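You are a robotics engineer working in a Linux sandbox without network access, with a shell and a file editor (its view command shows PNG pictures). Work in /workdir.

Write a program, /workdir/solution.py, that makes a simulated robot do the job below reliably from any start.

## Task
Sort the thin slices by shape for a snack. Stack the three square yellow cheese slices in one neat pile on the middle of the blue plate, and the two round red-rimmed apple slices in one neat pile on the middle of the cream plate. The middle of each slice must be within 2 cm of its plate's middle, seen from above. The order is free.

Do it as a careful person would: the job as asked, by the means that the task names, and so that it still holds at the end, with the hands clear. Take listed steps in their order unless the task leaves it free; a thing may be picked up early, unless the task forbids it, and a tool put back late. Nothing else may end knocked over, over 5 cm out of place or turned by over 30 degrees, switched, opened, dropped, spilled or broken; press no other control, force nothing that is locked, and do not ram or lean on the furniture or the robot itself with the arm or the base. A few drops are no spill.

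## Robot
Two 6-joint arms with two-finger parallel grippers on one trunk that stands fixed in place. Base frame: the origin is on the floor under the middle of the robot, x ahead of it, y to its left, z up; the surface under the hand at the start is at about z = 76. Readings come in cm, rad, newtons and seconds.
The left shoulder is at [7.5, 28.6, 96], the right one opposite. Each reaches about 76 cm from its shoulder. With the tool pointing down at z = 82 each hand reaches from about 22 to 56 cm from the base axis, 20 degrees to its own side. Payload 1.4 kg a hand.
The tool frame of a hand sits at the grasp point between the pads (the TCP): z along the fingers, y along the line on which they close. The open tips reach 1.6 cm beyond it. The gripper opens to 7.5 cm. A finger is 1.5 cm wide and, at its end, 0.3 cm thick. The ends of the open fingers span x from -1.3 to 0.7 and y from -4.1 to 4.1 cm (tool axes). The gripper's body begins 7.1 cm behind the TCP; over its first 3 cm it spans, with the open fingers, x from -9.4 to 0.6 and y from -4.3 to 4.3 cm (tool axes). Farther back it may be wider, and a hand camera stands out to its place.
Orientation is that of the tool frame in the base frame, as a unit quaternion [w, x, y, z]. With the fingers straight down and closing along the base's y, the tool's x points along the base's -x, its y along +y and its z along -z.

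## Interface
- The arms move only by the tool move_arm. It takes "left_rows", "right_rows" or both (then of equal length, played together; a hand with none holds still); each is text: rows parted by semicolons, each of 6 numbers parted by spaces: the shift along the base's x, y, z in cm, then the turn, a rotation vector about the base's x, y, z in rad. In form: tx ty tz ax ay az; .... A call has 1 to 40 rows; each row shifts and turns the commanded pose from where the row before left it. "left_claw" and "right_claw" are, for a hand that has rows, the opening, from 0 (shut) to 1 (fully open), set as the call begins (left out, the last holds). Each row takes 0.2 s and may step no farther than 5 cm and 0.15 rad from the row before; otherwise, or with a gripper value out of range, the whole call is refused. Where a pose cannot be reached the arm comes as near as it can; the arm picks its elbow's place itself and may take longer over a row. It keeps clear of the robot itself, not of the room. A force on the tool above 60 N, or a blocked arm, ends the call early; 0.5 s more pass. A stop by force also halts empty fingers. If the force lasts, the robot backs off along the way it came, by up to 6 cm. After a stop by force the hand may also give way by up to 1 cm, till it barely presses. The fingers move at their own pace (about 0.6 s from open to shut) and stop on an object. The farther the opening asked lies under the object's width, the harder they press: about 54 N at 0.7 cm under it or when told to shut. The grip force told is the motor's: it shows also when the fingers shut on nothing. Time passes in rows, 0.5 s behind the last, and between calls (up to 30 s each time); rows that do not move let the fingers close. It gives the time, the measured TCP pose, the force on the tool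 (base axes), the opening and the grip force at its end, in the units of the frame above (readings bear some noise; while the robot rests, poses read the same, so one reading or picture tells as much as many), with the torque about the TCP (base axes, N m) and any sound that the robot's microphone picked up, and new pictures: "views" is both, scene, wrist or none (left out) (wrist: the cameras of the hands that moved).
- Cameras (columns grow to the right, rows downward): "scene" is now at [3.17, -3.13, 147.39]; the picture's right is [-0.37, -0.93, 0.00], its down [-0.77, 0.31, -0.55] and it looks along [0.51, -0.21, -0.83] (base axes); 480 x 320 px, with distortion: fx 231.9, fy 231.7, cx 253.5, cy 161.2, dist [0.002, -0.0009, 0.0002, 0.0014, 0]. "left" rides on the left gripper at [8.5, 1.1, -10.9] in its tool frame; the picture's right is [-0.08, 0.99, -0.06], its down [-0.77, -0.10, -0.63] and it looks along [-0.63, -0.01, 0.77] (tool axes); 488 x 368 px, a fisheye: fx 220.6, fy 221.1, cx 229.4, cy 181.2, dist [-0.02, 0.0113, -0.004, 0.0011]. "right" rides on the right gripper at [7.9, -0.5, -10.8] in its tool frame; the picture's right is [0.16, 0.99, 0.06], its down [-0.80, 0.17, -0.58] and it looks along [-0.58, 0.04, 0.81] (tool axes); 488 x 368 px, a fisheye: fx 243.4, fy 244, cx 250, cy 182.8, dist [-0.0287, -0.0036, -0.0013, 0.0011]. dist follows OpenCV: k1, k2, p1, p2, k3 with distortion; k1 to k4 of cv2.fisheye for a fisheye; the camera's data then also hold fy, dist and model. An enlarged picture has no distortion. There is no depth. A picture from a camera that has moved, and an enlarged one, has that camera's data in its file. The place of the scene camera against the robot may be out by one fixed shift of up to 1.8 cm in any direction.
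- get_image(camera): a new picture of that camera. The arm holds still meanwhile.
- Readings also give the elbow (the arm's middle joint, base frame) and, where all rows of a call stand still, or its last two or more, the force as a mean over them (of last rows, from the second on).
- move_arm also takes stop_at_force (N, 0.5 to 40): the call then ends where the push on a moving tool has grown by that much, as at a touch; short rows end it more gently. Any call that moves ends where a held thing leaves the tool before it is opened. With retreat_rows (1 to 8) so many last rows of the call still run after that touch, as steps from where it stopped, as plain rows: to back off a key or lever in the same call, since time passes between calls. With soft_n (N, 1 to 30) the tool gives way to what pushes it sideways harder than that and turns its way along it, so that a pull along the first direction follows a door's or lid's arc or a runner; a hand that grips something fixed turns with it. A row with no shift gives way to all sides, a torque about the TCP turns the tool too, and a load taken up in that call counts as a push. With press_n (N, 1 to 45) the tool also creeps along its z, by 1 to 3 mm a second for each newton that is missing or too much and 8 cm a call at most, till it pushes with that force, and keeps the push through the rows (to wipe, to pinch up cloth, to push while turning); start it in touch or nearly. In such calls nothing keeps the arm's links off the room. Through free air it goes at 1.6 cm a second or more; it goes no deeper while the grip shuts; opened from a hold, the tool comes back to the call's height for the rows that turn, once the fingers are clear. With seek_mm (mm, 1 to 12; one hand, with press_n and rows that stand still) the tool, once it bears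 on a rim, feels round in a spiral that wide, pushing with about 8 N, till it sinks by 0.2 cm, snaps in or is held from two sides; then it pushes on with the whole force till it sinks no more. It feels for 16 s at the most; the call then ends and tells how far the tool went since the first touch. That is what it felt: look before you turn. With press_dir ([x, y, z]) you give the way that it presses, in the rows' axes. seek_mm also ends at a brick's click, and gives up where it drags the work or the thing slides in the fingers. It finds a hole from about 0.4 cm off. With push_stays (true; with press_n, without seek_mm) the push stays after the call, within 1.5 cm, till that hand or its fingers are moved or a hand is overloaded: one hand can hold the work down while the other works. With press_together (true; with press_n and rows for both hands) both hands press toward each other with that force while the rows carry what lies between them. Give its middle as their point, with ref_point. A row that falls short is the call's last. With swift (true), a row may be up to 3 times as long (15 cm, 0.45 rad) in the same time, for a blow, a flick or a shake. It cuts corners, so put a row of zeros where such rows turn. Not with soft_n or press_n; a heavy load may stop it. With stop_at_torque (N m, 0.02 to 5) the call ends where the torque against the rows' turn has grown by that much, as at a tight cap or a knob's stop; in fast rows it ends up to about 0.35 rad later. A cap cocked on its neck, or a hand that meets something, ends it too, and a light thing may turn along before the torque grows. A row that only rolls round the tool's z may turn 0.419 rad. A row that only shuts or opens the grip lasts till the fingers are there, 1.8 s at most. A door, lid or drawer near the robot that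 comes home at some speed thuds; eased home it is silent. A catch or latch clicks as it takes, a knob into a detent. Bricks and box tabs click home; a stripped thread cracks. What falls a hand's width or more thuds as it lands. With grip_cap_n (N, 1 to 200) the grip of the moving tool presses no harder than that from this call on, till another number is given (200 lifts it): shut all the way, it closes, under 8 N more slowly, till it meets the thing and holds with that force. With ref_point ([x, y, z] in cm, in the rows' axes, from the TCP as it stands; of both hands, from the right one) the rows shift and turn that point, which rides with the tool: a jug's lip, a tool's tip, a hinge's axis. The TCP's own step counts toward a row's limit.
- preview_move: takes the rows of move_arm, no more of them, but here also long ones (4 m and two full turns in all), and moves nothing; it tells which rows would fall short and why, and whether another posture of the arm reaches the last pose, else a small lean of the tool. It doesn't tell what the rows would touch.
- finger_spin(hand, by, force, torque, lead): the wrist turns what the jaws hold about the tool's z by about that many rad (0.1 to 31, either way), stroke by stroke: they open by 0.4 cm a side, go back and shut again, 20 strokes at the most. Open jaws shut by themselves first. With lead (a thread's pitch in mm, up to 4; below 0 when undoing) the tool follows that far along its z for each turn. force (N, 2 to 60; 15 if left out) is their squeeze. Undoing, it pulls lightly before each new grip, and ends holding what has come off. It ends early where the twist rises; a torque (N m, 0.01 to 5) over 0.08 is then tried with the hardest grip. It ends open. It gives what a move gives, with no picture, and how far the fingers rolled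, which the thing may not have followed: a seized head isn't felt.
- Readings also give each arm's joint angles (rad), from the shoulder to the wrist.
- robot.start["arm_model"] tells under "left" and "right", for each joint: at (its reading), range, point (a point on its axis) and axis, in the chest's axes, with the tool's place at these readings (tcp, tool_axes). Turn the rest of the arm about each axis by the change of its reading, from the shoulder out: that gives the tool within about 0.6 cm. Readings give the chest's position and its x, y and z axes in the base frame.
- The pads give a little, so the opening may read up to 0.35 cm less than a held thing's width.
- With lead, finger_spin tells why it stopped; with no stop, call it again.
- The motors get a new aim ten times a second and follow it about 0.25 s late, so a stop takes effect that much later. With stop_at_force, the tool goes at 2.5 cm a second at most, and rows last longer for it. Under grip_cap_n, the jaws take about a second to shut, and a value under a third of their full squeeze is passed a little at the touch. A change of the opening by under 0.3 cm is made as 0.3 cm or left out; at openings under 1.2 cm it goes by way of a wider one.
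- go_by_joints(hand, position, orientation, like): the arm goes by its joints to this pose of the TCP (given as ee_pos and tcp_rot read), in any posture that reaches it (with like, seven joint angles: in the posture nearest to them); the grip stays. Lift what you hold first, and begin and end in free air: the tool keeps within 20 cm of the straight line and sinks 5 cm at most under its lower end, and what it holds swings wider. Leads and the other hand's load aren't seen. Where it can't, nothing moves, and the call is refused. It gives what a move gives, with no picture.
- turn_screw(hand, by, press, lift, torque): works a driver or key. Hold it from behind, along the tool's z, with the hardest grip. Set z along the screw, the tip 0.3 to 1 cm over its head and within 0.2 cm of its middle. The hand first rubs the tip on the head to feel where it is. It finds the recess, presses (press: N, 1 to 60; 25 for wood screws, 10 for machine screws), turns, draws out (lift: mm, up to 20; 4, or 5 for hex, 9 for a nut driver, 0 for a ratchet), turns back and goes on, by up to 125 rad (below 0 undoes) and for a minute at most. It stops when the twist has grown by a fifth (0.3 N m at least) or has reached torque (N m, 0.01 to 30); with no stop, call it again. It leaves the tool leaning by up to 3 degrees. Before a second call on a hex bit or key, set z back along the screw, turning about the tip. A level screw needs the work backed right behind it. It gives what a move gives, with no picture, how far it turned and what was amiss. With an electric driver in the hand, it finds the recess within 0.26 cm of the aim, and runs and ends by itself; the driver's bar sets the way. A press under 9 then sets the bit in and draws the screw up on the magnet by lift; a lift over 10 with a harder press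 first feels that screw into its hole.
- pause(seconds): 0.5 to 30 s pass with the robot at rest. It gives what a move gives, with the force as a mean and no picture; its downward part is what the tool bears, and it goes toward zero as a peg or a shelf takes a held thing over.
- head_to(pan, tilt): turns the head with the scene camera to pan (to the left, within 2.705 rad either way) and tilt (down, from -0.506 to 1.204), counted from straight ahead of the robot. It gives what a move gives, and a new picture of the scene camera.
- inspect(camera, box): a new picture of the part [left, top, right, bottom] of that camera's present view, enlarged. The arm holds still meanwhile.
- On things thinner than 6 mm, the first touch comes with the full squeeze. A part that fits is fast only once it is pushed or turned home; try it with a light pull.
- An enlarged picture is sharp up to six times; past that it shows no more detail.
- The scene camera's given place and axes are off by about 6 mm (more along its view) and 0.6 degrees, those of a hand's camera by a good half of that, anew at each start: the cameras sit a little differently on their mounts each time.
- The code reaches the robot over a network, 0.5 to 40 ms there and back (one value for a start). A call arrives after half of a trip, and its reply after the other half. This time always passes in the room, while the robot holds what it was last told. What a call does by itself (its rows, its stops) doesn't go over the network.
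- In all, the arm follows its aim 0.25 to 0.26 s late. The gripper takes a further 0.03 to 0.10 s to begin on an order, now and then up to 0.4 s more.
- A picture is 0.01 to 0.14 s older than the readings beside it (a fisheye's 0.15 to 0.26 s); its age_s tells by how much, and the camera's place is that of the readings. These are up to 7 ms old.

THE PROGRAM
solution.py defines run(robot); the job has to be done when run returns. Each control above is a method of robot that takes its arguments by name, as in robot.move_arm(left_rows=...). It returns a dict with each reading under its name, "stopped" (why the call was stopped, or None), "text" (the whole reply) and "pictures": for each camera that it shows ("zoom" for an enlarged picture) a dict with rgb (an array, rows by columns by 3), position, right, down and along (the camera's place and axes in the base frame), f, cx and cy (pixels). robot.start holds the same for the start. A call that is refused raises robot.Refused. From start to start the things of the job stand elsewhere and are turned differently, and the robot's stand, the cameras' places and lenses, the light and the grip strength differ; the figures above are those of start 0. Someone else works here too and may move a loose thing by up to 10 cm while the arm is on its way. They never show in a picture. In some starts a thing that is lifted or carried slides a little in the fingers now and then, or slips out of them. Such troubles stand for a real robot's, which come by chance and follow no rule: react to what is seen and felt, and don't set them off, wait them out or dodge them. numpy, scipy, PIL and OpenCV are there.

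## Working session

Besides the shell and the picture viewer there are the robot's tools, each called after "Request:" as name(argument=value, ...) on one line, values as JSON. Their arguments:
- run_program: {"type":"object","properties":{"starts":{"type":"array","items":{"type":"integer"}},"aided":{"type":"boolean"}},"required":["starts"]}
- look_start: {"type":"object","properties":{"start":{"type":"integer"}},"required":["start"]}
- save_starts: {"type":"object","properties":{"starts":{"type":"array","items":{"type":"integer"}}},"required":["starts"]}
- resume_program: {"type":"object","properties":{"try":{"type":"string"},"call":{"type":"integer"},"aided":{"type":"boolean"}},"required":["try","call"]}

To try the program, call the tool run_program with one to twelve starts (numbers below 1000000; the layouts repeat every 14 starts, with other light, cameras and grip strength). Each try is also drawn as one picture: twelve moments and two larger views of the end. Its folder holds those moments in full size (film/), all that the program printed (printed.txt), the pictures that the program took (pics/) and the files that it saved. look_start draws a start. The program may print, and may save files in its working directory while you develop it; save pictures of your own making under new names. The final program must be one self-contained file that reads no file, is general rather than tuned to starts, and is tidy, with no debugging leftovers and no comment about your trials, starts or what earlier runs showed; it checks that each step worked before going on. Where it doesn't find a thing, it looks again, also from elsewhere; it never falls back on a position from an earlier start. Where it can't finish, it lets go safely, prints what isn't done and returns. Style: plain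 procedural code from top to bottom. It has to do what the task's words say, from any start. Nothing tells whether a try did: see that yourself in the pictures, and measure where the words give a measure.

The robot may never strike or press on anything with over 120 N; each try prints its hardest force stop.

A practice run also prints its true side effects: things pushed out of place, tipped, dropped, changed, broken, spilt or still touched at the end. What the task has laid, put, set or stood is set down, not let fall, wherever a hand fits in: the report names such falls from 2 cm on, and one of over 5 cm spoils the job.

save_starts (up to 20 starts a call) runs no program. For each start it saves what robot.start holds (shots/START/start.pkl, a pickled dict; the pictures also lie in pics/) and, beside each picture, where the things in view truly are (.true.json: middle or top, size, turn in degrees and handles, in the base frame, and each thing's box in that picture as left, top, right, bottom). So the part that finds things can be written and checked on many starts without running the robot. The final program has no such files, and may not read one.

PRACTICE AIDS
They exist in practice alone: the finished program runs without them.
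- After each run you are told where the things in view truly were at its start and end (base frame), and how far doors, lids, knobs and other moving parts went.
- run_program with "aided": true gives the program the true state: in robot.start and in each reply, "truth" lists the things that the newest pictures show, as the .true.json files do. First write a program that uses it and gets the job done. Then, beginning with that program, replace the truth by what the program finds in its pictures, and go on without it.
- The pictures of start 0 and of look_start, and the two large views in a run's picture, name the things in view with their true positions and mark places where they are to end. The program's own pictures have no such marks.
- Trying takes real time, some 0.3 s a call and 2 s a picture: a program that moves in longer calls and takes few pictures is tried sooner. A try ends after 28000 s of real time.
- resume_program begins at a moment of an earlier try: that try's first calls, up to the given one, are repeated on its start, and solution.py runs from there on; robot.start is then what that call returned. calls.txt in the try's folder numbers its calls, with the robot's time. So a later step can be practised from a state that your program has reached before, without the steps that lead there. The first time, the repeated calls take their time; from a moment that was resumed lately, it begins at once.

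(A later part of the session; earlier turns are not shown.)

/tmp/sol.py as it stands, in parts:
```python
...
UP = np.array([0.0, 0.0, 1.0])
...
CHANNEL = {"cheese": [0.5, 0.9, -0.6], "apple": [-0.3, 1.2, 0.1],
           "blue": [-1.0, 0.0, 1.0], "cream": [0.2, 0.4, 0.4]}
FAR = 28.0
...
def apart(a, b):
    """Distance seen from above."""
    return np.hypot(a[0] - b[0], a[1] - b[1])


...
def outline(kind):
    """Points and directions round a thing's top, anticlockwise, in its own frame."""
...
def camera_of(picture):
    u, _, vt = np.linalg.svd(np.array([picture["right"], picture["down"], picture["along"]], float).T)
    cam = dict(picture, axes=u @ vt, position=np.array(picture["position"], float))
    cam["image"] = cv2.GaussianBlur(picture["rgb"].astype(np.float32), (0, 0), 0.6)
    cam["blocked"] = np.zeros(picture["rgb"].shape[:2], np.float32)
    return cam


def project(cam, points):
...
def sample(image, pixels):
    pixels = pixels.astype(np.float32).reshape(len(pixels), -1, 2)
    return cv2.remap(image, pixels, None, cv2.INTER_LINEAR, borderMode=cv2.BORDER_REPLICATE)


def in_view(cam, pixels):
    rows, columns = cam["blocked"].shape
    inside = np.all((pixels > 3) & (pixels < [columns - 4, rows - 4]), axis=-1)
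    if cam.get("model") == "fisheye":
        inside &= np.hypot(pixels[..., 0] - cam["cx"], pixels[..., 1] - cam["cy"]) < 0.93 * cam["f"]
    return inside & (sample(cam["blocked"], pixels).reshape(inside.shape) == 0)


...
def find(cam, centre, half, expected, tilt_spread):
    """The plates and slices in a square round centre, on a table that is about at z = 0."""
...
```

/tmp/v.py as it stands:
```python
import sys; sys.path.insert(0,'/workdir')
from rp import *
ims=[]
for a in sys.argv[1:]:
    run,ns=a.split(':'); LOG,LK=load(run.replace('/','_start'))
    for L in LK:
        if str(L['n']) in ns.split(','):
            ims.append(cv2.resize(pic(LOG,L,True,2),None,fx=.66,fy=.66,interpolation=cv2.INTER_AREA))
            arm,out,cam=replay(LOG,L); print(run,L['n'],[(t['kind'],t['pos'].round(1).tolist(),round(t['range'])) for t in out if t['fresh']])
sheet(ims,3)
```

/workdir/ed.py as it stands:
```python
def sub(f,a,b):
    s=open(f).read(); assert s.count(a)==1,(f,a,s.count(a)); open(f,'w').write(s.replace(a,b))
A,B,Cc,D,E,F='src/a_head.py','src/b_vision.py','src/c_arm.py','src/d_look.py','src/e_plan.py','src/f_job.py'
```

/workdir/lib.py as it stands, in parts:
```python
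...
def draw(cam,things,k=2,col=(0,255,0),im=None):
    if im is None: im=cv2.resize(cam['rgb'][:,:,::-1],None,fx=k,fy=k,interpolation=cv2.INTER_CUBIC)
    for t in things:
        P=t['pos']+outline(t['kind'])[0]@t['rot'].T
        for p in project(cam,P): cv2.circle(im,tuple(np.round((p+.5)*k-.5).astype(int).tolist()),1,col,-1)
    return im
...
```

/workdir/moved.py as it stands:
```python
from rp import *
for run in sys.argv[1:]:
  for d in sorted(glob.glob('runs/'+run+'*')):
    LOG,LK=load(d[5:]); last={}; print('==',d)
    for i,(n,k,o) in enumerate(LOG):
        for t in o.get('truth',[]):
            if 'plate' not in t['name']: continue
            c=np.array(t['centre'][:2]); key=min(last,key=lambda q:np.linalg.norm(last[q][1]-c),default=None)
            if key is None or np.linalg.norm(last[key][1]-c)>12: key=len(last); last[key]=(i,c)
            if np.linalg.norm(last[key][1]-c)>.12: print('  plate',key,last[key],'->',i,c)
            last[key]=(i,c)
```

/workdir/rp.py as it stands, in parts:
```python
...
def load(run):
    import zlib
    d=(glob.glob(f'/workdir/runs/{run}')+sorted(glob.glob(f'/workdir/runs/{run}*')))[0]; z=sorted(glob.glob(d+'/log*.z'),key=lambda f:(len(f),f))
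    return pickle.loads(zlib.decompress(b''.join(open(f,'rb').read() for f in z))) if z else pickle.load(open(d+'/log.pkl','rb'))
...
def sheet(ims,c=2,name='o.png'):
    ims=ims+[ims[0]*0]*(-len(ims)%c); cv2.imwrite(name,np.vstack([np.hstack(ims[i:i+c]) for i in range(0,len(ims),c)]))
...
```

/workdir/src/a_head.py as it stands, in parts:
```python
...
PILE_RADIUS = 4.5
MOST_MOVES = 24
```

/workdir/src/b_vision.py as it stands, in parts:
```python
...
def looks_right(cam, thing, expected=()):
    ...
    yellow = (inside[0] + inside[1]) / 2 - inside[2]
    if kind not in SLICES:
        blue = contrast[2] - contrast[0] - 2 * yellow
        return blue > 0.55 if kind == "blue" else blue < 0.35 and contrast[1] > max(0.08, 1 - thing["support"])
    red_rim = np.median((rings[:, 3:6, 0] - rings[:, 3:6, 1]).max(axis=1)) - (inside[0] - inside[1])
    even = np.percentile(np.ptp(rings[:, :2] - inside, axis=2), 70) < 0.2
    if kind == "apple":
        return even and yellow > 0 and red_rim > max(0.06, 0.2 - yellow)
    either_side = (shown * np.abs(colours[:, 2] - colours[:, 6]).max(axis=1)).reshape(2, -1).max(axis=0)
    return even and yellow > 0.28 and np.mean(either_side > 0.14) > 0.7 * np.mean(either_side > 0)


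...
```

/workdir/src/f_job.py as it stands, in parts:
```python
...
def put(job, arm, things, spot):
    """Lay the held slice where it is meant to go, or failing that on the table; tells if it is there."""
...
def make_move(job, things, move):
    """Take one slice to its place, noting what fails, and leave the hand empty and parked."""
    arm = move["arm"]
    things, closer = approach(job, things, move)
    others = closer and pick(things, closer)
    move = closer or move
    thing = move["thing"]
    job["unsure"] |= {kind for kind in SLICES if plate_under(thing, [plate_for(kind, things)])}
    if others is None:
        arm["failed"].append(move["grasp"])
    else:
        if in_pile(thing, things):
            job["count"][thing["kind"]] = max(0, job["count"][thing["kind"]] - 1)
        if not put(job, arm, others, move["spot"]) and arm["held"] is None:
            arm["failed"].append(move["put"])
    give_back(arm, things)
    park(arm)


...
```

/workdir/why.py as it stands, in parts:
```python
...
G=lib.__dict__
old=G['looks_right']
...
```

```bash
cd /workdir && cat src/*.py > solution.py; python3 moved.py 027 | grep -B1 plate; for s in 1006 1008 1009; do echo == $s; grep -E "^PLAN|FAIL|DID|!!|INSPECT|Not done|CRASH|TIDY False" runs/027_start$s/printed.txt | sed 's/; the commanded.*//; s/PLAN [0-9.]*s //' | cut -c1-130; done
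```

```text
== runs/027_start1002
  plate 0 (8, array([49.9, 13.8])) -> 9 [57. 12.]
== 1006
INSPECT cheese
('right', 'ap(41.3,4.0,0.90 y0 t0 s1.00 v1.0 r79)', 'cost 1.4 hd 30 pitch 20 puthd 15', None)
('right', 'ap(42.2,5.6,0.97 y0 t0 s1.00 v1.0 r22)', 'cost 1.3 hd 30 pitch 20 puthd 30', None)
('right', 'ap(33.5,-16.0,0.90 y0 t0 s0.98 v1.0 r76)', 'cost 1.2 hd 30 pitch 10 puthd 30', None)
('right', 'ap(34.3,-15.4,0.96 y0 t0 s1.00 v1.0 r21)', 'cost 1.3 hd 30 pitch 10 puthd 30', None)
('left', 'ch(31.0,-6.1,0.80 y30 t0 s1.00 v1.0 r74)', 'cost 2.3 hd -60 pitch 30 puthd -30', None)
('left', 'ch(31.0,-6.3,0.94 y33 t5 s0.94 v1.0 r19)', 'cost 2.2 hd -57 pitch 25 puthd -30', None)
('left', 'ch(46.2,20.1,0.80 y23 t0 s1.00 v1.0 r83)', 'cost 2.7 hd -67 pitch 30 puthd -30', None)
('left', 'ch(47.2,20.3,0.76 y25 t0 s1.00 v1.0 r19)', 'cost 2.8 hd -65 pitch 30 puthd -30', None)
('right', 'ch(38.5,-28.0,0.80 y102 t0 s0.73 v1.0 r77)', 'cost 5.0 hd 12 pitch 0 puthd 15', array([34. ,  0. ,  0.8]))
('right', 'ch(39.5,-27.7,0.80 y104 t0 s1.00 v1.0 r21)', 'cost 5.0 hd 14 pitch 0 puthd 15', array([34. ,  0. ,  0.8]))
('left', 'ch(33.4,-1.4,0.80 y104 t0 s0.91 v1.0 r74)', 'cost 3.5 hd 14 pitch 30 puthd -31', None)
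('left', 'ch(34.0,-2.1,0.79 y106 t0 s1.00 v1.0 r19)', 'cost 3.6 hd 16 pitch 30 puthd -31', None)
   !! 256 move_arm stopped in row 18 (left hand): the held thing left the tool
FAIL carry 256
FAIL put 256
INSPECT cheese
 TIDY False cheese [-2.33  0.16  3.23] yaw 61
 TIDY False cheese [-1.77 -0.2   3.01] yaw 60
('left', 'ch(56.3,1.7,3.01 y60 t0 s1.00 v1.0 r16)', 'cost -22.9 hd -30 pitch 30 puthd -75', array([34. ,  0. ,  0.8]))
('left', 'ch(56.3,1.7,3.17 y61 t0 s0.92 v1.0 r19)', 'cost -22.9 hd -29 pitch 30 puthd -60', array([34. ,  0. ,  0.8]))
INSPECT cheese
('left', 'ch(33.3,0.9,0.80 y28 t0 s0.95 v1.0 r75)', 'cost 2.7 hd -62 pitch 30 puthd -31', None)
('left', 'ch(34.0,-0.2,0.72 y30 t0 s1.00 v1.0 r20)', 'cost 1.9 hd -60 pitch 25 puthd -31', None)
FAIL carry 354
FAIL put 373
('left', 'ch(33.9,0.2,0.80 y27 t0 s0.89 v1.0 r75)', 'cost 2.8 hd -63 pitch 30 puthd -31', None)
('left', 'ch(34.5,-0.5,0.75 y29 t0 s1.00 v1.0 r20)', 'cost 2.8 hd -61 pitch 30 puthd -31', None)
== 1008
('right', 'ap(33.1,-14.9,0.90 y0 t0 s1.00 v1.0 r76)', 'cost 0.9 hd 45 pitch 5 puthd 45', None)
('right', 'ap(33.6,-15.4,0.87 y0 t0 s1.00 v1.0 r22)', 'cost 0.8 hd 30 pitch 5 puthd 30', None)
('left', 'ch(32.9,-4.1,0.80 y169 t0 s1.00 v1.0 r75)', 'cost 1.2 hd -11 pitch 15 puthd -15', None)
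('left', 'ch(33.4,-6.2,0.73 y168 t0 s1.00 v1.0 r22)', 'cost 1.2 hd -12 pitch 15 puthd -15', None)
FAIL pick 50
('left', 'ch(33.5,12.7,0.80 y109 t0 s1.00 v1.0 r76)', 'cost 1.1 hd -71 pitch 10 puthd -45', None)
('left', 'ch(34.2,11.3,0.90 y107 t0 s1.00 v1.0 r22)', 'cost 1.2 hd -73 pitch 10 puthd -45', None)
('right', 'ap(24.7,-1.9,0.90 y0 t0 s1.00 v1.0 r72)', 'cost 1.3 hd 60 pitch 0 puthd 60', None)
('right', 'ap(24.6,-1.9,1.07 y0 t0 s1.00 v1.0 r20)', 'cost 1.3 hd 60 pitch 0 puthd 60', None)
('left', 'ch(30.8,-10.0,0.80 y170 t0 s0.95 v1.0 r74)', 'cost 1.7 hd -10 pitch 10 puthd -45', None)
('left', 'ch(31.2,-12.1,0.64 y168 t0 s1.00 v1.0 r22)', 'cost 1.8 hd -12 pitch 15 puthd -45', None)
   !! 160 move_arm stopped in row 4 (left hand): the held thing left the tool
FAIL pick 160
('left', 'ch(30.8,-9.7,0.80 y170 t0 s0.97 v1.0 r74)', 'cost 2.4 hd -100 pitch 15 puthd -45', None)
('left', 'ch(31.1,-12.2,0.79 y168 t0 s1.00 v1.0 r22)', 'cost 1.9 hd -12 pitch 10 puthd -45', None)
('left', 'ch(31.3,-11.8,0.64 y169 t0 s1.00 v1.0 r21)', 'cost 2.1 hd -11 pitch 15 puthd -45', None)
   !! 199 move_arm stopped in row 20 (left hand): the held thing left the tool
FAIL carry 199
FAIL put 199
INSPECT cheese
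 TIDY False cheese [-1.93 -1.56  1.98] yaw 134
 TIDY False cheese [-1.69 -1.93  2.19] yaw 134
('right', 'ch(47.8,3.7,2.21 y134 t11 s0.81 v1.0 r20)', 'cost -25.2 hd 44 pitch 15 puthd 45', array([34. ,  0. ,  0.8]))
('right', 'ch(46.6,3.9,4.30 y42 t0 s0.83 v1.0 r17)', 'cost -24.7 hd 42 pitch 20 puthd 45', array([34. ,  0. ,  0.8]))
FAIL pick 247
INSPECT cheese
 TIDY False cheese [-1.6  -1.43  2.2 ] yaw 134
 TIDY False cheese [-1.88 -1.76  2.29] yaw 134
('right', 'ch(47.6,3.9,2.17 y134 t12 s0.88 v1.0 r20)', 'cost -25.0 hd 44 pitch 15 puthd 45', array([34. ,  0. ,  0.8]))
('right', 'ch(46.6,4.0,4.18 y42 t0 s0.83 v1.0 r17)', 'cost -24.4 hd 42 pitch 20 puthd 45', array([34. ,  0. ,  0.8]))
FAIL pick 286
INSPECT cheese
 TIDY False cheese [-1.85 -1.76  2.34] yaw 134
 TIDY False cheese [-1.73 -1.89  2.23] yaw 134
('right', 'ch(47.8,3.8,2.19 y134 t12 s0.94 v1.0 r20)', 'cost -24.1 hd 44 pitch 30 puthd 75', array([34. ,  0. ,  0.8]))
('right', 'ch(47.4,5.2,2.17 y133 t15 s0.87 v1.0 r18)', 'cost -24.9 hd 43 pitch 25 puthd 60', array([34. ,  0. ,  0.8]))
INSPECT cheese
('left', 'ch(34.6,-0.9,0.80 y149 t0 s1.00 v0.8 r24)', 'cost 1.0 hd -31 pitch 15 puthd -45', None)
('left', 'ch(34.3,-1.8,0.76 y151 t0 s0.97 v1.0 r21)', 'cost 1.3 hd -29 pitch 15 puthd -45', None)
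('right', 'ch(33.5,-23.3,0.80 y158 t0 s0.97 v1.0 r78)', 'cost 4.5 hd -22 pitch -5 puthd 15', array([34. ,  0. ,  0.8]))
('right', 'ch(34.1,-24.4,0.84 y156 t0 s0.97 v1.0 r22)', 'cost 4.5 hd -24 pitch -5 puthd 15', array([34. ,  0. ,  0.8]))
('left', 'ch(33.9,0.2,0.80 y16 t0 s0.81 v1.0 r75)', 'cost 1.6 hd 16 pitch 10 puthd -46', None)
('left', 'ch(34.3,-1.9,0.90 y15 t0 s1.00 v1.0 r21)', 'cost 1.8 hd 15 pitch 15 puthd -46', None)
== 1009
('right', 'ap(29.6,-4.8,0.90 y0 t0 s1.00 v1.0 r79)', 'cost 1.1 hd 68 pitch 15 puthd 45', None)
('right', 'ap(29.5,-5.1,0.86 y0 t0 s1.00 v1.0 r21)', 'cost 1.2 hd 67 pitch 15 puthd 45', None)
('left', 'ch(31.3,23.7,0.80 y98 t0 s0.73 v1.0 r83)', 'cost 1.2 hd 8 pitch 0 puthd 15', None)
('left', 'ch(31.2,24.1,0.92 y95 t0 s1.00 v1.0 r23)', 'cost 1.2 hd 5 pitch 0 puthd -0', None)
FAIL pick 56
('left', 'ch(33.4,16.9,0.80 y98 t0 s1.00 v1.0 r77)', 'cost 1.2 hd 8 pitch 5 puthd -0', None)
('left', 'ch(33.2,16.5,0.79 y95 t0 s1.00 v1.0 r20)', 'cost 0.9 hd 5 pitch 0 puthd -0', None)
('right', 'ap(24.3,16.3,0.90 y0 t0 s0.86 v1.0 r79)', 'cost 2.1 hd 82 pitch 20 puthd 45', None)
('right', 'ap(24.6,16.2,0.91 y0 t0 s1.00 v1.0 r19)', 'cost 1.9 hd 82 pitch 20 puthd 45', None)
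('left', 'ch(24.1,3.8,0.80 y174 t0 s1.00 v1.0 r73)', 'cost 2.6 hd -6 pitch -20 puthd -90', None)
('left', 'ch(22.5,2.3,0.79 y172 t0 s1.00 v1.0 r22)', 'cost 3.4 hd -8 pitch -25 puthd -90', None)
   !! 170 move_arm stopped in row 5 (left hand): the held thing left the tool
FAIL lay_down 170
FAIL carry 173
FAIL put 173
('left', 'ch(32.9,-22.4,0.80 y63 t0 s0.97 v1.0 r78)', 'cost 2.8 hd -27 pitch 30 puthd -0', None)
('left', 'ch(31.5,-24.8,0.73 y61 t0 s1.00 v1.0 r18)', 'cost 8.9 hd -119 pitch 40 puthd -90', None)
('left', 'ch(33.1,-25.0,0.81 y62 t0 s1.00 v1.0 r18)', 'cost 3.8 hd -28 pitch 35 puthd -0', None)
('left', 'ch(31.5,-24.8,0.75 y62 t0 s1.00 v1.0 r17)', 'cost 8.7 hd -118 pitch 40 puthd -90', None)
FAIL approach 205
INSPECT cheese
('left', 'ch(32.1,-22.4,0.80 y61 t0 s0.96 v0.8 r44)', 'cost 3.2 hd -29 pitch 30 puthd -2', None)
None
FAIL approach 230
('right', 'ch(33.4,-22.3,0.80 y63 t0 s1.00 v1.0 r79)', 'cost 3.6 hd 63 pitch 0 puthd 60', array([34. ,  0. ,  0.8]))
('right', 'ch(32.9,-22.4,0.81 y63 t0 s0.94 v1.0 r20)', 'cost 3.7 hd 63 pitch 0 puthd 60', array([34. ,  0. ,  0.8]))
('left', 'ch(34.0,0.3,0.80 y60 t0 s0.95 v1.0 r76)', 'cost 0.7 hd -30 pitch 5 puthd -2', None)
('left', 'ch(33.5,-1.5,0.36 y58 t0 s1.00 v1.0 r23)', 'cost 2.2 hd -122 pitch -5 puthd -92', None)
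('left', 'ch(32.7,-2.1,0.67 y58 t0 s1.00 v1.0 r21)', 'cost 0.7 hd -32 pitch 5 puthd -2', None)
('left', 'ch(33.6,-1.7,0.74 y59 t0 s1.00 v1.0 r20)', 'cost 0.8 hd -31 pitch 10 puthd -2', None)
   !! 301 move_arm stopped in row 3 (left hand): the held thing left the tool
FAIL pick 301
('left', 'ch(33.9,0.3,0.80 y61 t0 s0.86 v1.0 r76)', 'cost 1.0 hd -29 pitch 5 puthd -2', None)
('left', 'ch(33.7,-1.5,0.79 y58 t0 s1.00 v1.0 r21)', 'cost 1.0 hd -32 pitch 10 puthd -2', None)
```

```bash
cd /workdir && grep -E "SURVEY|pile" runs/027_start1009/printed.txt | sed -n 5,12p | cut -c1-330; sed -n '/FAIL put 199/,/FAIL pick 247/p' runs/027_start1008/printed.txt | cut -c1-250 | tail -22; python3 - <<'EOF'
import sys; sys.path.insert(0,'/workdir')
from rp import *
LOG,LK=load('027_start1008')
for L in LK:
    if 215<L['n']<240: print(L['n'],[(t['centre'],t['yaw'],t['tilt']) for t in LOG[L['n']][2]['truth'] if 'cheese' in t['name']]); break
EOF
```

```text
SURVEY 148 bl(46.9,12.4,1.83 y0 t0 s1.00 v1.0 r82) cr(50.6,-10.2,1.83 y0 t0 s1.00 v1.0 r83) ap(51.1,-10.0,2.20 y0 t0 s1.00 v1.0 r83) ch(46.4,12.0,2.20 y92 t0 s1.00 v1.0 r82) ch(24.1,3.8,0.80 y174 t0 s1.00 v1.0 r73) ch(33.3,-22.2,0.80 y63 t0 s1.00 v1.0 r79)
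SURVEY 183 cr(50.5,-10.2,1.83 y0 t0 s1.00 v1.0 r83) bl(46.9,12.4,1.83 y0 t0 s1.00 v1.0 r82) ch(46.6,12.5,2.20 y90 t0 s1.00 v1.0 r82) ap(51.1,-10.0,2.20 y0 t0 s1.00 v1.0 r83) ch(33.3,-22.2,0.80 y63 t0 s1.00 v1.0 r79)
SURVEY 189 cr(50.8,-10.3,1.83 y0 t0 s1.00 v1.0 r84) bl(47.2,12.4,1.83 y0 t0 s1.00 v1.0 r82) ch(46.9,12.4,2.20 y90 t0 s1.00 v1.0 r83) ap(51.4,-10.1,2.20 y0 t0 s1.00 v1.0 r86) ch(32.9,-22.4,0.80 y63 t0 s0.97 v1.0 r78) ch(21.3,44.9,0.80 y91 t0 s0.75 v1.0 r90)
SURVEY 208 bl(47.0,12.4,1.83 y0 t0 s1.00 v1.0 r82) cr(50.6,-10.2,1.83 y0 t0 s1.00 v1.0 r83) ch(46.7,12.5,2.20 y90 t0 s1.00 v1.0 r82) ap(51.2,-10.1,2.20 y0 t0 s1.00 v1.0 r85) ch(33.3,-22.3,0.80 y64 t0 s1.00 v1.0 r79)
SURVEY 214 bl(47.2,12.4,1.83 y0 t0 s1.00 v1.0 r82) cr(50.8,-10.3,1.83 y0 t0 s1.00 v1.0 r84) ap(51.4,-10.1,2.20 y0 t0 s1.00 v1.0 r86) ch(46.9,12.4,2.20 y90 t0 s0.98 v1.0 r83) ch(33.0,-22.5,0.80 y63 t0 s1.00 v1.0 r78)
 pile cheese {'cheese': 2, 'apple': 2} set() set() [array([-0.19,  0.04,  1.93])]
SURVEY 235 bl(46.9,12.4,1.83 y0 t0 s1.00 v1.0 r81) cr(50.6,-10.2,1.83 y0 t0 s1.00 v1.0 r84) ch(46.7,12.5,2.20 y90 t0 s1.00 v1.0 r83) ap(51.2,-10.1,2.20 y0 t0 s1.00 v1.0 r84) ch(33.4,-22.3,0.80 y63 t0 s1.00 v1.0 r79)
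SURVEY 276 cr(50.6,-10.2,1.83 y0 t0 s1.00 v1.0 r84) bl(46.9,12.4,1.83 y0 t0 s1.00 v1.0 r81) ap(51.2,-10.1,2.20 y0 t0 s1.00 v1.0 r83) ch(46.7,12.5,2.20 y90 t0 s1.00 v1.0 r82) ch(34.0,0.3,0.80 y60 t0 s0.95 v1.0 r76)
 TIDY False cheese [-1.93 -1.56  1.98] yaw 134
 look 218 354s l tip [48.68  7.39  6.8 ] hd -30 pt 16 off -76.24 skew [1.23 2.61] w 7.50 0.2N 
       bl(49.5,5.6,1.85 y0 t0 s0.99 v0.9 r20) cr(49.8,-18.8,1.83 y0 t0 s1.00 v0.7 r38) ch(33.0,-23.4,0.80 y158 t0 s0.97 v0.5 r31) ap(49.7,-18.6,2.20 y0 t0 s0.92 v1.0 r38) ch(47.8,3.7,2.21 y134 t11 s0.81 v1.0 r20)
 TIDY False cheese [-1.69 -1.93  2.19] yaw 134
 pile cheese {'cheese': 2, 'apple': 2} {'cheese'} set() [array([-1.69, -1.93,  2.19])]
PLAN 0.3s ('right', 'ch(47.8,3.7,2.21 y134 t11 s0.81 v1.0 r20)', 'cost -25.2 hd 44 pitch 15 puthd 45', array([34. ,  0. ,  0.8]))
 look 222 368s r tip [47.98  3.09  7.98] hd 44 pt 25 off -76.92 skew [-2.6   1.28] w 7.47 0.0N 
       bl(49.2,7.3,1.83 y0 t0 s0.98 v0.9 r21) ch(46.6,3.9,4.30 y42 t0 s0.83 v1.0 r17)
PLAN 0.2s ('right', 'ch(46.6,3.9,4.30 y42 t0 s0.83 v1.0 r17)', 'cost -24.7 hd 42 pitch 20 puthd 45', array([34. ,  0. ,  0.8]))
 look 228 376s r tip [46.35  3.77  5.3 ] hd 42 pt 20 off -76.87 skew [-2.73  1.38] w 7.47 0.0N 
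       bl(49.2,7.3,1.82 y0 t0 s0.98 v0.8 r20) ch(46.7,4.5,3.50 y44 t0 s0.98 v1.0 r16)
 look 231 380s r tip [46.48  4.26  4.41] hd 44 pt 20 off -76.86 skew [-2.74  1.36] w 7.47 0.0N 
       bl(49.1,7.3,1.83 y0 t0 s0.96 v0.8 r19) ch(46.7,4.6,3.35 y44 t0 s0.98 v1.0 r15)
 look 235 385s r tip [46.49  4.32  2.82] hd 44 pt 20 off -76.79 skew [-3.06  1.36] w 7.47 0.1N 
       bl(49.2,7.5,1.80 y0 t0 s0.98 v0.8 r18) ch(46.7,4.5,3.33 y46 t0 s0.83 v1.0 r14)
   settle 236 6 True [-0.02 -0.01 -0.01  0.24  0.03 -0.29] [-0.1, -0.4, -2.6, -1.1, 0.2, 0.6]
 look 242 393s r tip [46.44  4.26  2.84] hd 46 pt 20 off -76.78 skew [-2.98  1.39] w 7.47 0.0N 
       bl(49.3,7.3,1.83 y0 t0 s0.99 v0.8 r18) ch(46.8,4.4,3.19 y44 t0 s0.92 v1.0 r14)
 look 245 397s r tip [46.57  4.12  2.74] hd 44 pt 20 off -76.76 skew [-3.12  1.44] w 7.47 0.1N 
       bl(49.3,7.3,1.82 y0 t0 s0.98 v0.8 r18) ch(46.8,4.3,3.25 y45 t0 s0.89 v1.0 r14)
 fingers 247 0.0 -> 0.0 0.0
FAIL pick 247
216 [([50.1, 6.0, 76.9], 136.0, 0), ([48.0, 4.3, 77.6], 135.0, 12), ([34.3, -24.7, 76.4], 157.0, 0)]
```

```bash
cd /workdir && python3 /tmp/v.py 027/1008:218,222,228,235,245,261 | cut -c1-200; cat why.py; python3 why.py 027_start1008 222 228 235 | cut -c1-200 | head -70
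```

```text
027/1008 218 [('blue', [49.5, 5.6, 1.8], 20), ('cream', [49.8, -18.8, 1.8], 38), ('cheese', [33.0, -23.4, 0.8], 31), ('apple', [49.7, -18.6, 2.2], 38), ('cheese', [47.8, 3.7, 2.2], 20)]
027/1008 222 [('blue', [49.2, 7.3, 1.8], 21), ('cheese', [46.6, 3.9, 4.3], 17)]
027/1008 228 [('blue', [49.2, 7.3, 1.8], 20), ('cheese', [46.7, 4.5, 3.5], 16)]
027/1008 235 [('blue', [49.2, 7.5, 1.8], 18), ('cheese', [46.7, 4.5, 3.3], 14)]
027/1008 245 [('blue', [49.3, 7.3, 1.8], 18), ('cheese', [46.8, 4.3, 3.3], 14)]
from rp import *
import lib
G=lib.__dict__
old=G['looks_right']
def lr(cam,thing,e=()):
    o=old(cam,thing,e); kind=thing['kind']
    if thing['support']>.55 and thing['seen']>.3:
        arms = outline(kind)[0] @ thing["rot"].T
        pixels = project(cam, thing["pos"] + arms[:, None] * np.c_[[0.5, 0.75, 0.85, 1.0, 1.04, 1.08, 1.15]])
        rings = np.log(sample(cam["image"], pixels) + 10)[in_view(cam, pixels).all(axis=1)]
        if len(rings)<4: return o
        inside = np.median(rings[:, 2], axis=0); contrast = inside - np.median(rings[:, 6], axis=0)
        yellow = (inside[0] + inside[1]) / 2 - inside[2]
        red_rim = np.median((rings[:, 3:6, 0] - rings[:, 3:6, 1]).max(axis=1)) - (inside[0] - inside[1])
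        ev=np.percentile(np.ptp(rings[:, :2] - inside, axis=2), 70)
        print('   ',o,kind,thing['pos'],'up %.2f sup %.2f seen %.2f rng %.0f yel %.2f red %.2f even %.2f'%(thing['rot'][2,2],thing['support'],thing['seen'],thing['range'],yellow,red_rim,ev),contrast,np.exp(inside).round())
    return o
G['looks_right']=lr
LOG,LK=load(sys.argv[1])
for L in LK:
    if str(L['n']) in sys.argv[2:]:
        print(L['n']); replay(LOG,L)
222
    True blue [48.6   7.44  3.16] up 1.00 sup 0.74 seen 0.95 rng 21 yel -0.28 red 0.40 even 0.20 [-0.7  -0.3   0.13] [64. 82. 96.]
    True cheese [46.51  4.17  5.2 ] up 1.00 sup 0.84 seen 1.00 rng 17 yel 0.59 red -0.05 even 0.01 [1.14 0.87 0.17] [155. 147.  84.]
    True blue [49.12  7.46  1.58] up 1.00 sup 0.98 seen 0.93 rng 21 yel -0.28 red 0.40 even 0.17 [-0.68 -0.29  0.12] [65. 82. 96.]
    True cheese [46.5   4.06  4.  ] up 1.00 sup 0.83 seen 1.00 rng 17 yel 0.59 red -0.05 even 0.01 [1.14 0.87 0.17] [155. 147.  84.]
    False cheese [46.4  -4.84  2.78] up 1.00 sup 0.67 seen 0.77 rng 14 yel 0.36 red -0.03 even 0.05 [-0.11 -0.21 -0.36] [87. 71. 55.]
    False cheese [46.45 -5.5   2.39] up 0.92 sup 0.57 seen 0.66 rng 15 yel 0.34 red 0.00 even 0.04 [-0.17 -0.17 -0.22] [88. 75. 58.]
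228
    True blue [49.2   7.35  1.79] up 1.00 sup 0.98 seen 0.84 rng 20 yel -0.24 red 0.38 even 0.30 [-0.54 -0.16  0.23] [65. 81. 92.]
    False cream [49.2   7.35  1.78] up 1.00 sup 1.00 seen 0.84 rng 20 yel -0.24 red 0.38 even 0.30 [-0.54 -0.15  0.23] [65. 81. 92.]
    True cheese [46.7   4.54  3.45] up 1.00 sup 0.98 seen 1.00 rng 16 yel 0.59 red -0.06 even 0.01 [1.08 0.8  0.15] [142. 135.  77.]
235
    True blue [49.15  7.48  1.75] up 1.00 sup 0.98 seen 0.79 rng 18 yel -0.20 red 0.35 even 0.31 [-0.39 -0.03  0.31] [ 75.  91. 101.]
    False cream [34.61 26.22  2.11] up 1.00 sup 0.56 seen 0.61 rng 32 yel 0.03 red 0.04 even 0.13 [0.38 0.47 0.64] [263. 263. 254.]
    True cheese [46.66  4.51  3.26] up 1.00 sup 0.83 seen 1.00 rng 14 yel 0.59 red -0.08 even 0.01 [0.99 0.69 0.03] [145. 135.  78.]
    False cheese [40.51 19.02  2.64] up 1.00 sup 0.62 seen 1.00 rng 25 yel 0.16 red 0.01 even 0.05 [0.06 0.07 0.08] [232. 228. 196.]
    False cheese [40.39 17.19  3.42] up 1.00 sup 0.59 seen 1.00 rng 23 yel 0.16 red 0.01 even 0.06 [0.06 0.07 0.08] [231. 227. 195.]
    False apple [39.22 16.55  3.47] up 1.00 sup 0.59 seen 1.00 rng 22 yel 0.18 red 0.00 even 0.04 [0.08 0.09 0.1 ] [226. 219. 186.]
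    False cheese [45.59 -4.64  2.94] up 1.00 sup 0.55 seen 0.91 rng 11 yel 0.34 red -0.00 even 0.05 [-0.14 -0.27 -0.31] [89. 75. 59.]
```

View /workdir/o.png

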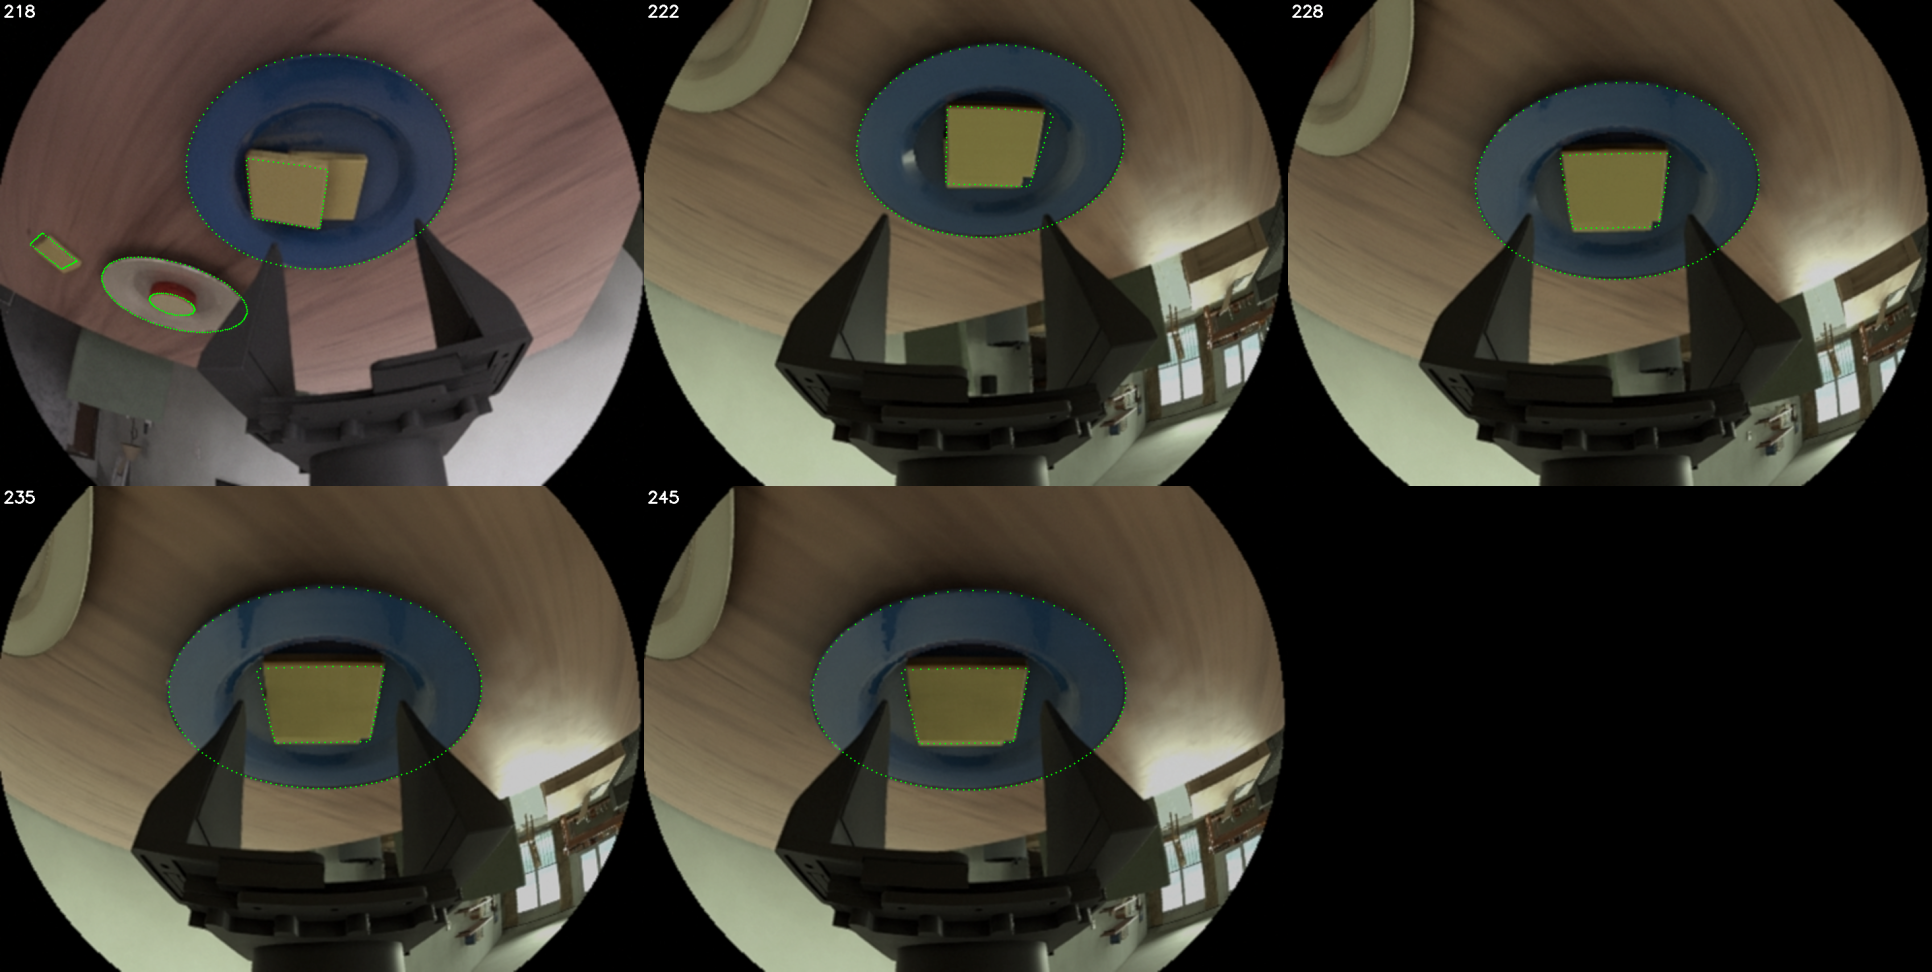

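```bash
cd /workdir && cat > /tmp/hg.py <<'EOF'
import sys,re; sys.path.insert(0,'/workdir')
from rp import *
N=0;S=[]
for d in sorted(sum([glob.glob(f'runs/{p}*') for p in sys.argv[1:]],[])):
    LOG,LK=load(d[5:])
    for l in open(d+'/printed.txt'):
        if not l.startswith('SURVEY'): continue
        n=int(l.split()[1]); N+=1
        T=[t for i in range(max(0,n-7),n+1) for t in LOG[i][2].get('truth',[])]
        for m in re.finditer(r'(\w\w)\(([-\d.]+),([-\d.]+),([-\d.]+) y\d+ t\d+ s([\d.]+)',l):
            k={'ch':'cheese','ap':'apple'}.get(m[1],'plate'); p=[float(m[2]),float(m[3])]
            dd=min([apart(p,u['centre']) for u in T if k in u['name']],default=99)
            if dd>4: print(d[5:],n,m[0],'%.1f'%dd)
            elif k=='cheese': S.append(float(m[5]))
print(N,np.histogram(S,[0,.74,.76,.8,.85,.9,1.01])[0])
EOF
python3 /tmp/hg.py 020 021 024 026 027; cat hv.py | head -30; python3 hv.py 027/1009:185 | cut -c1-200 | tail -12
```

```text
020_start18 417 ch(51.5,-39.1,0.80 y6 t0 s0.73 26.0
020_start18 423 ch(51.3,-39.0,0.80 y6 t0 s0.73 25.8
021_start20 146 ch(93.9,44.9,0.80 y94 t0 s0.75 70.0
021_start20 417 ch(94.0,45.0,0.80 y93 t0 s0.78 58.0
021_start22 126 ch(94.9,49.5,0.80 y3 t0 s0.73 57.5
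027_start1009 189 ch(21.3,44.9,0.80 y91 t0 s0.75 40.8
367 [ 13  16  37  67  76 679]
from rp import *
import lib
G=lib.__dict__; old=G['looks_right']; om=G['measure']; FITS=[]
def m(*a):
    f=om(*a); FITS.append(dict(f)); return f
G['measure']=m
ims=[]
for a in sys.argv[1:]:
    run,ns=a.split(':'); LOG,LK=load(run.replace('/','_start'))
    for i in map(int,ns.split(',')):
        o=LOG[i][2]; cam=camera_of(o['pictures']['zoom']); cam['position']=cam['position']-76*UP
        centre = cam["position"] - cam["axes"][:, 2] * cam["position"][2] / cam["axes"][2, 2]
        FITS.clear(); T=find(cam,centre,42,[],.02); print(run,i,cam['rgb'].shape)
        for thing in FITS:
            kind=thing['kind']
            if thing['support']>.55 and kind in SLICES and plate_under(thing,T):
                arms = outline(kind)[0] @ thing["rot"].T
                pixels = project(cam, thing["pos"] + arms[:, None] * np.c_[[0.5, 0.75, 0.85, 1.0, 1.04, 1.08, 1.15]])
                rings = np.log(sample(cam["image"], pixels) + 10)[in_view(cam, pixels).all(axis=1)]
                inside = np.median(rings[:, 2], axis=0)
                yellow = (inside[0] + inside[1]) / 2 - inside[2]
                red_rim = np.median((rings[:, 3:6, 0] - rings[:, 3:6, 1]).max(axis=1)) - (inside[0] - inside[1])
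                ev=np.percentile(np.ptp(rings[:, :2] - inside, axis=2), 70)
                print('   ',old(cam,thing),kind,thing['pos'],'yaw %.0f tilt %.0f sup %.2f merit %.2f yel %.2f red %.2f even %.2f'%(np.degrees(yaw_of(thing['rot']))%180,np.degrees(np.arccos(thing['rot'][2,2])),thing['support'],thing['merit'],yellow,red_rim,ev))
        k=1500/cam['rgb'].shape[1]
        im=draw(cam,T,k); c=np.mean([project(cam,t['pos']) for t in T if t['kind'] not in SLICES],0)*k
        im=cv2.getRectSubPix(im,(950,520),tuple(map(float,c+[0,20]))); cv2.putText(im,f'{run} {i}',(5,25),0,.8,(255,255,255),2); ims.append(im)
sheet(ims,2,'o2.png')
027/1009 185 (320, 480, 3)
    False cheese [44.96 12.41  6.26] yaw 94 tilt 0 sup 0.69 merit 0.52 yel 0.47 red 0.04 even 0.06
    True cheese [47.29 12.91  2.71] yaw 90 tilt 0 sup 1.00 merit 0.99 yel 0.50 red 0.03 even 0.03
    True cheese [47.16 12.88  2.92] yaw 90 tilt 0 sup 1.00 merit 0.98 yel 0.49 red 0.03 even 0.03
    False cheese [47.43 12.83  3.25] yaw 90 tilt 0 sup 0.59 merit 0.54 yel 0.51 red -0.07 even 0.02
    True cheese [43.53 12.27  7.71] yaw 180 tilt 0 sup 0.89 merit 0.73 yel 0.51 red -0.05 even 0.02
    True cheese [47.44 12.66  2.1 ] yaw 180 tilt 0 sup 0.75 merit 0.72 yel 0.51 red 0.03 even 0.02
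    False cheese [47.26 12.55  3.26] yaw 0 tilt 0 sup 0.56 merit 0.55 yel 0.51 red 0.00 even 0.02
    False cheese [46.83 12.99  3.94] yaw 0 tilt 0 sup 0.61 merit 0.57 yel 0.51 red -0.07 even 0.02
    False apple [47.22 12.91  2.56] yaw 180 tilt 0 sup 0.58 merit 0.47 yel 0.51 red 0.01 even 0.01
```

View /workdir/o2.png

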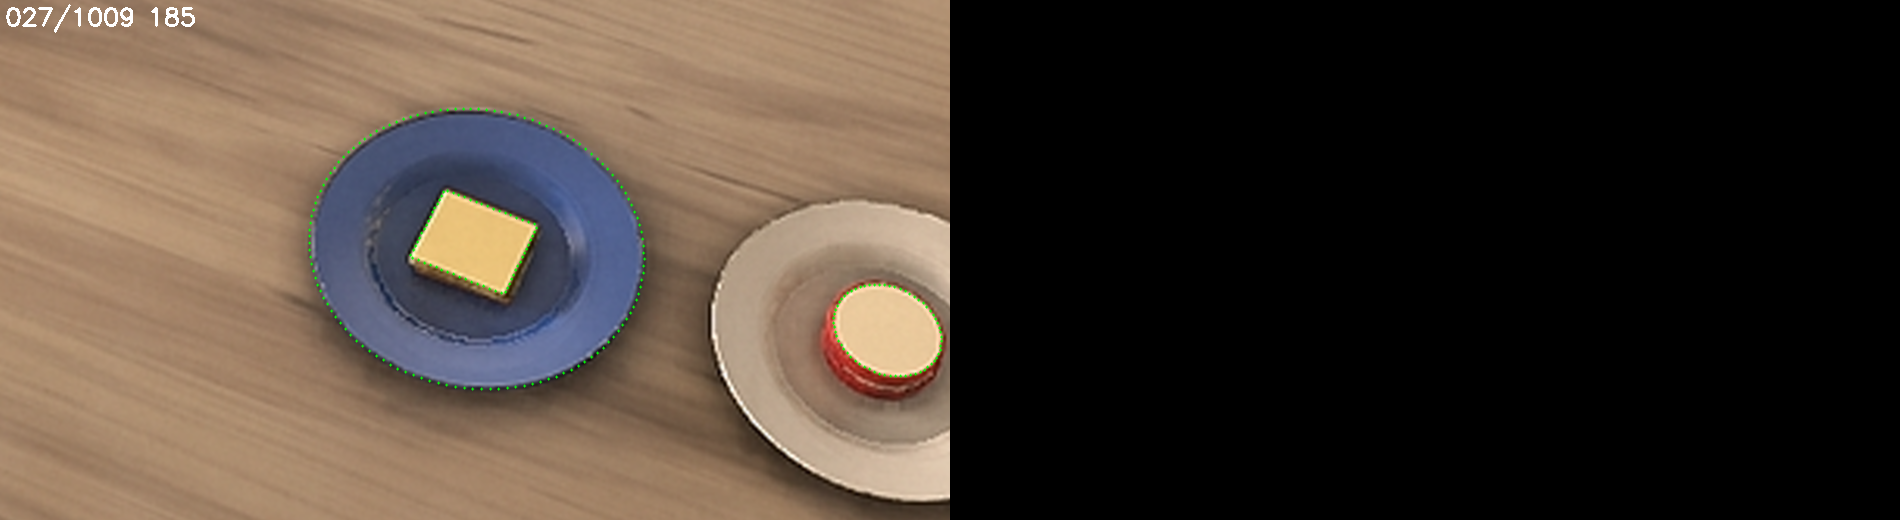

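```bash
cd /workdir && cat > /tmp/hg2.py <<'EOF'
import sys,re; sys.path.insert(0,'/workdir')
from rp import *
def so(cam,t):
    arms=outline('cheese')[0]@t['rot'].T
    px=project(cam,t['pos']+arms[:,None]*np.c_[[0.6,1.15,1.6]]); c=np.log(sample(cam['image'],px)+10); sh=in_view(cam,px).all(axis=1)
    c=c[sh]; ins=np.median(c[:,0],0); return np.median((ins-c[:,2])@CHANNEL['cheese']),np.median((ins-c[:,1])@CHANNEL['cheese'])
ims=[]
for run,ns in [('020_start18',[417]),('021_start20',[142,144,146]),('021_start22',[122,124,126]),('027_start1009',[185])]:
    LOG,LK=load(run)
    for i in ns:
        o=LOG[i][2]; cam=camera_of(o['pictures']['zoom']); cam['position']=cam['position']-76*UP
        centre = cam["position"] - cam["axes"][:, 2] * cam["position"][2] / cam["axes"][2, 2]
        T=find(cam,centre,42,[],.02); g=False
        for t in T:
            if t['kind']=='cheese':
                dd=min([apart(t['pos'],u['centre']) for u in o['truth'] if 'cheese' in u['name']],default=99); g|=dd>6
                print(run,i,t['pos'],'%.2f'%t['support'],np.array(so(cam,t)),'GHOST' if dd>6 else '')
        if g: ims.append(draw(cam,T,1))
sheet(ims,2)
EOF
python3 /tmp/hg2.py
```

```text
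020_start18 417 [54.37 20.    3.16] 1.00 [1.4  1.34] 
020_start18 417 [ 39.76 -16.18   1.85] 0.77 [0.45 0.46] 
020_start18 417 [ 48.11 -36.39   6.88] 0.73 [0.14 0.13] GHOST
021_start20 142 [30.64 14.44  2.36] 1.00 [0.65 0.78] 
021_start20 144 [30.75 14.43  2.17] 1.00 [0.66 0.8 ] 
021_start20 144 [ 35.61 -24.76   2.11] 1.00 [0.67 0.7 ] 
021_start20 144 [22.12 -8.54 -3.92] 0.86 [0.68 0.79] 
021_start20 146 [93.85 44.94  2.08] 0.75 [0.04 0.09] GHOST
021_start22 122 [49.08 13.51  2.39] 1.00 [1.46 1.48] 
021_start22 122 [29.37  2.29  2.81] 1.00 [0.35 0.52] 
021_start22 122 [ 34.66 -13.49   1.77] 0.75 [0.37 0.52] 
021_start22 124 [48.96 14.15  2.73] 1.00 [1.45 1.49] 
021_start22 124 [29.55  2.93  2.36] 1.00 [0.34 0.48] 
021_start22 124 [ 34.49 -12.69   2.01] 0.77 [0.37 0.5 ] 
021_start22 126 [48.76 13.71  2.47] 1.00 [1.47 1.47] 
021_start22 126 [ 36.67 -14.31  -3.28] 1.00 [0.36 0.5 ] 
021_start22 126 [94.51 49.26  2.18] 0.73 [0.02 0.03] GHOST
027_start1009 185 [47.29 12.91  2.71] 1.00 [1.33 1.27] 
027_start1009 185 [22.92 48.42 -4.05] 0.75 [0.08 0.08] GHOST
```

View /workdir/o.png

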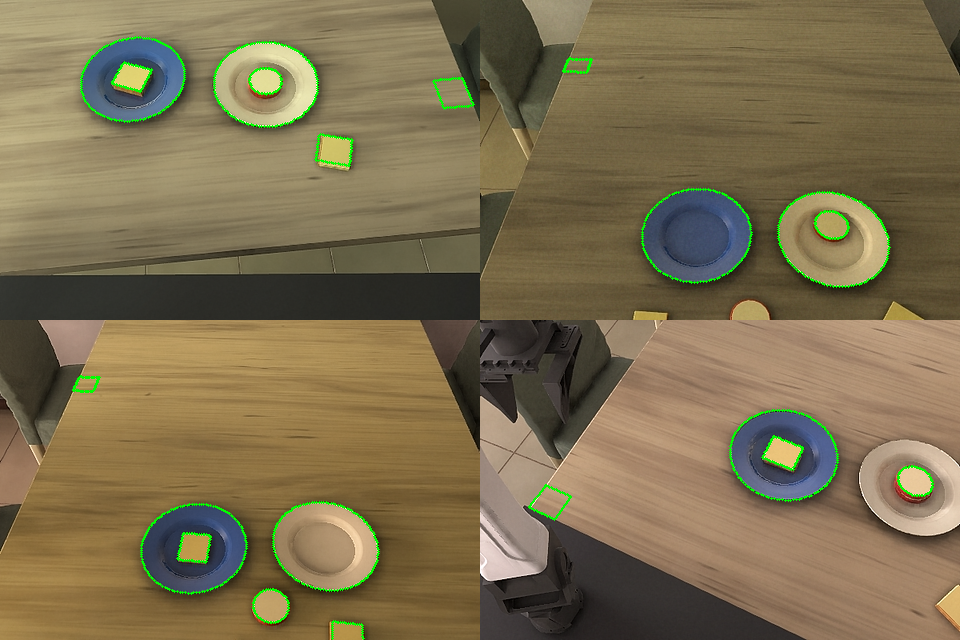

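```bash
cd /workdir && cat > /tmp/e7.py <<'EOF'
from ed import *
sub(B,'''    either_side = (shown''','''    if thing["range"] > FAR and thing["support"] < 0.85 and contrast @ CHANNEL[kind] < 0.16:
        return False
    either_side = (shown''')
sub(F,'''        if not put(job, arm, others, move["spot"]) and arm["held"] is None:
            arm["failed"].append(move["put"])
''','''        if not put(job, arm, others, move["spot"]):
            job["unsure"].add(thing["kind"])
            if arm["held"] is None:
                arm["failed"].append(move["put"])
''')
sub(A,'MOST_MOVES = 24','MOST_MOVES = 30')
EOF
PYTHONPATH=. python3 /tmp/e7.py; cat > /tmp/hg3.py <<'EOF'
import sys,re; sys.path.insert(0,'/workdir')
from rp import *
import lib; G=lib.__dict__; old=G['looks_right']
def lr(cam,t,e=()):
    o=old(cam,t,e); o2=old(cam,dict(t,range=1),e); t['new']=o; return o2
G['looks_right']=lr
n=0
for d in sorted(sum([glob.glob(f'runs/{p}*') for p in sys.argv[1:]],[])):
    LOG,LK=load(d[5:])
    for i,(nm,k,o) in enumerate(LOG):
        if nm!='inspect': continue
        cam=camera_of(o['pictures']['zoom']); cam['position']=cam['position']-76*UP
        centre = cam["position"] - cam["axes"][:, 2] * cam["position"][2] / cam["axes"][2, 2]
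        for t in find(cam,centre,42,[],.02):
            n+=1
            if not t['new']: print(d[5:],i,t['pos'],'%.2f'%t['support'],'dd %.1f'%min([apart(t['pos'],u['centre']) for u in o['truth'] if 'cheese' in u['name']],default=99),flush=True)
print(n)
EOF
export OMP_NUM_THREADS=1; (timeout 560 python3 /tmp/hg3.py 020 024 > /tmp/a.txt &  timeout 560 python3 /tmp/hg3.py 021 > /tmp/b.txt; wait); cat /tmp/a.txt /tmp/b.txt
```

```text
020_start18 417 [ 48.11 -36.39   6.88] 0.73 dd 22.1
020_start18 421 [ 47.92 -36.59   6.85] 0.73 dd 22.2
983
021_start20 146 [93.85 44.94  2.08] 0.75 dd 70.0
021_start20 417 [94.04 45.03  1.95] 0.78 dd 58.0
021_start22 126 [94.51 49.26  2.18] 0.73 dd 57.1
831
```

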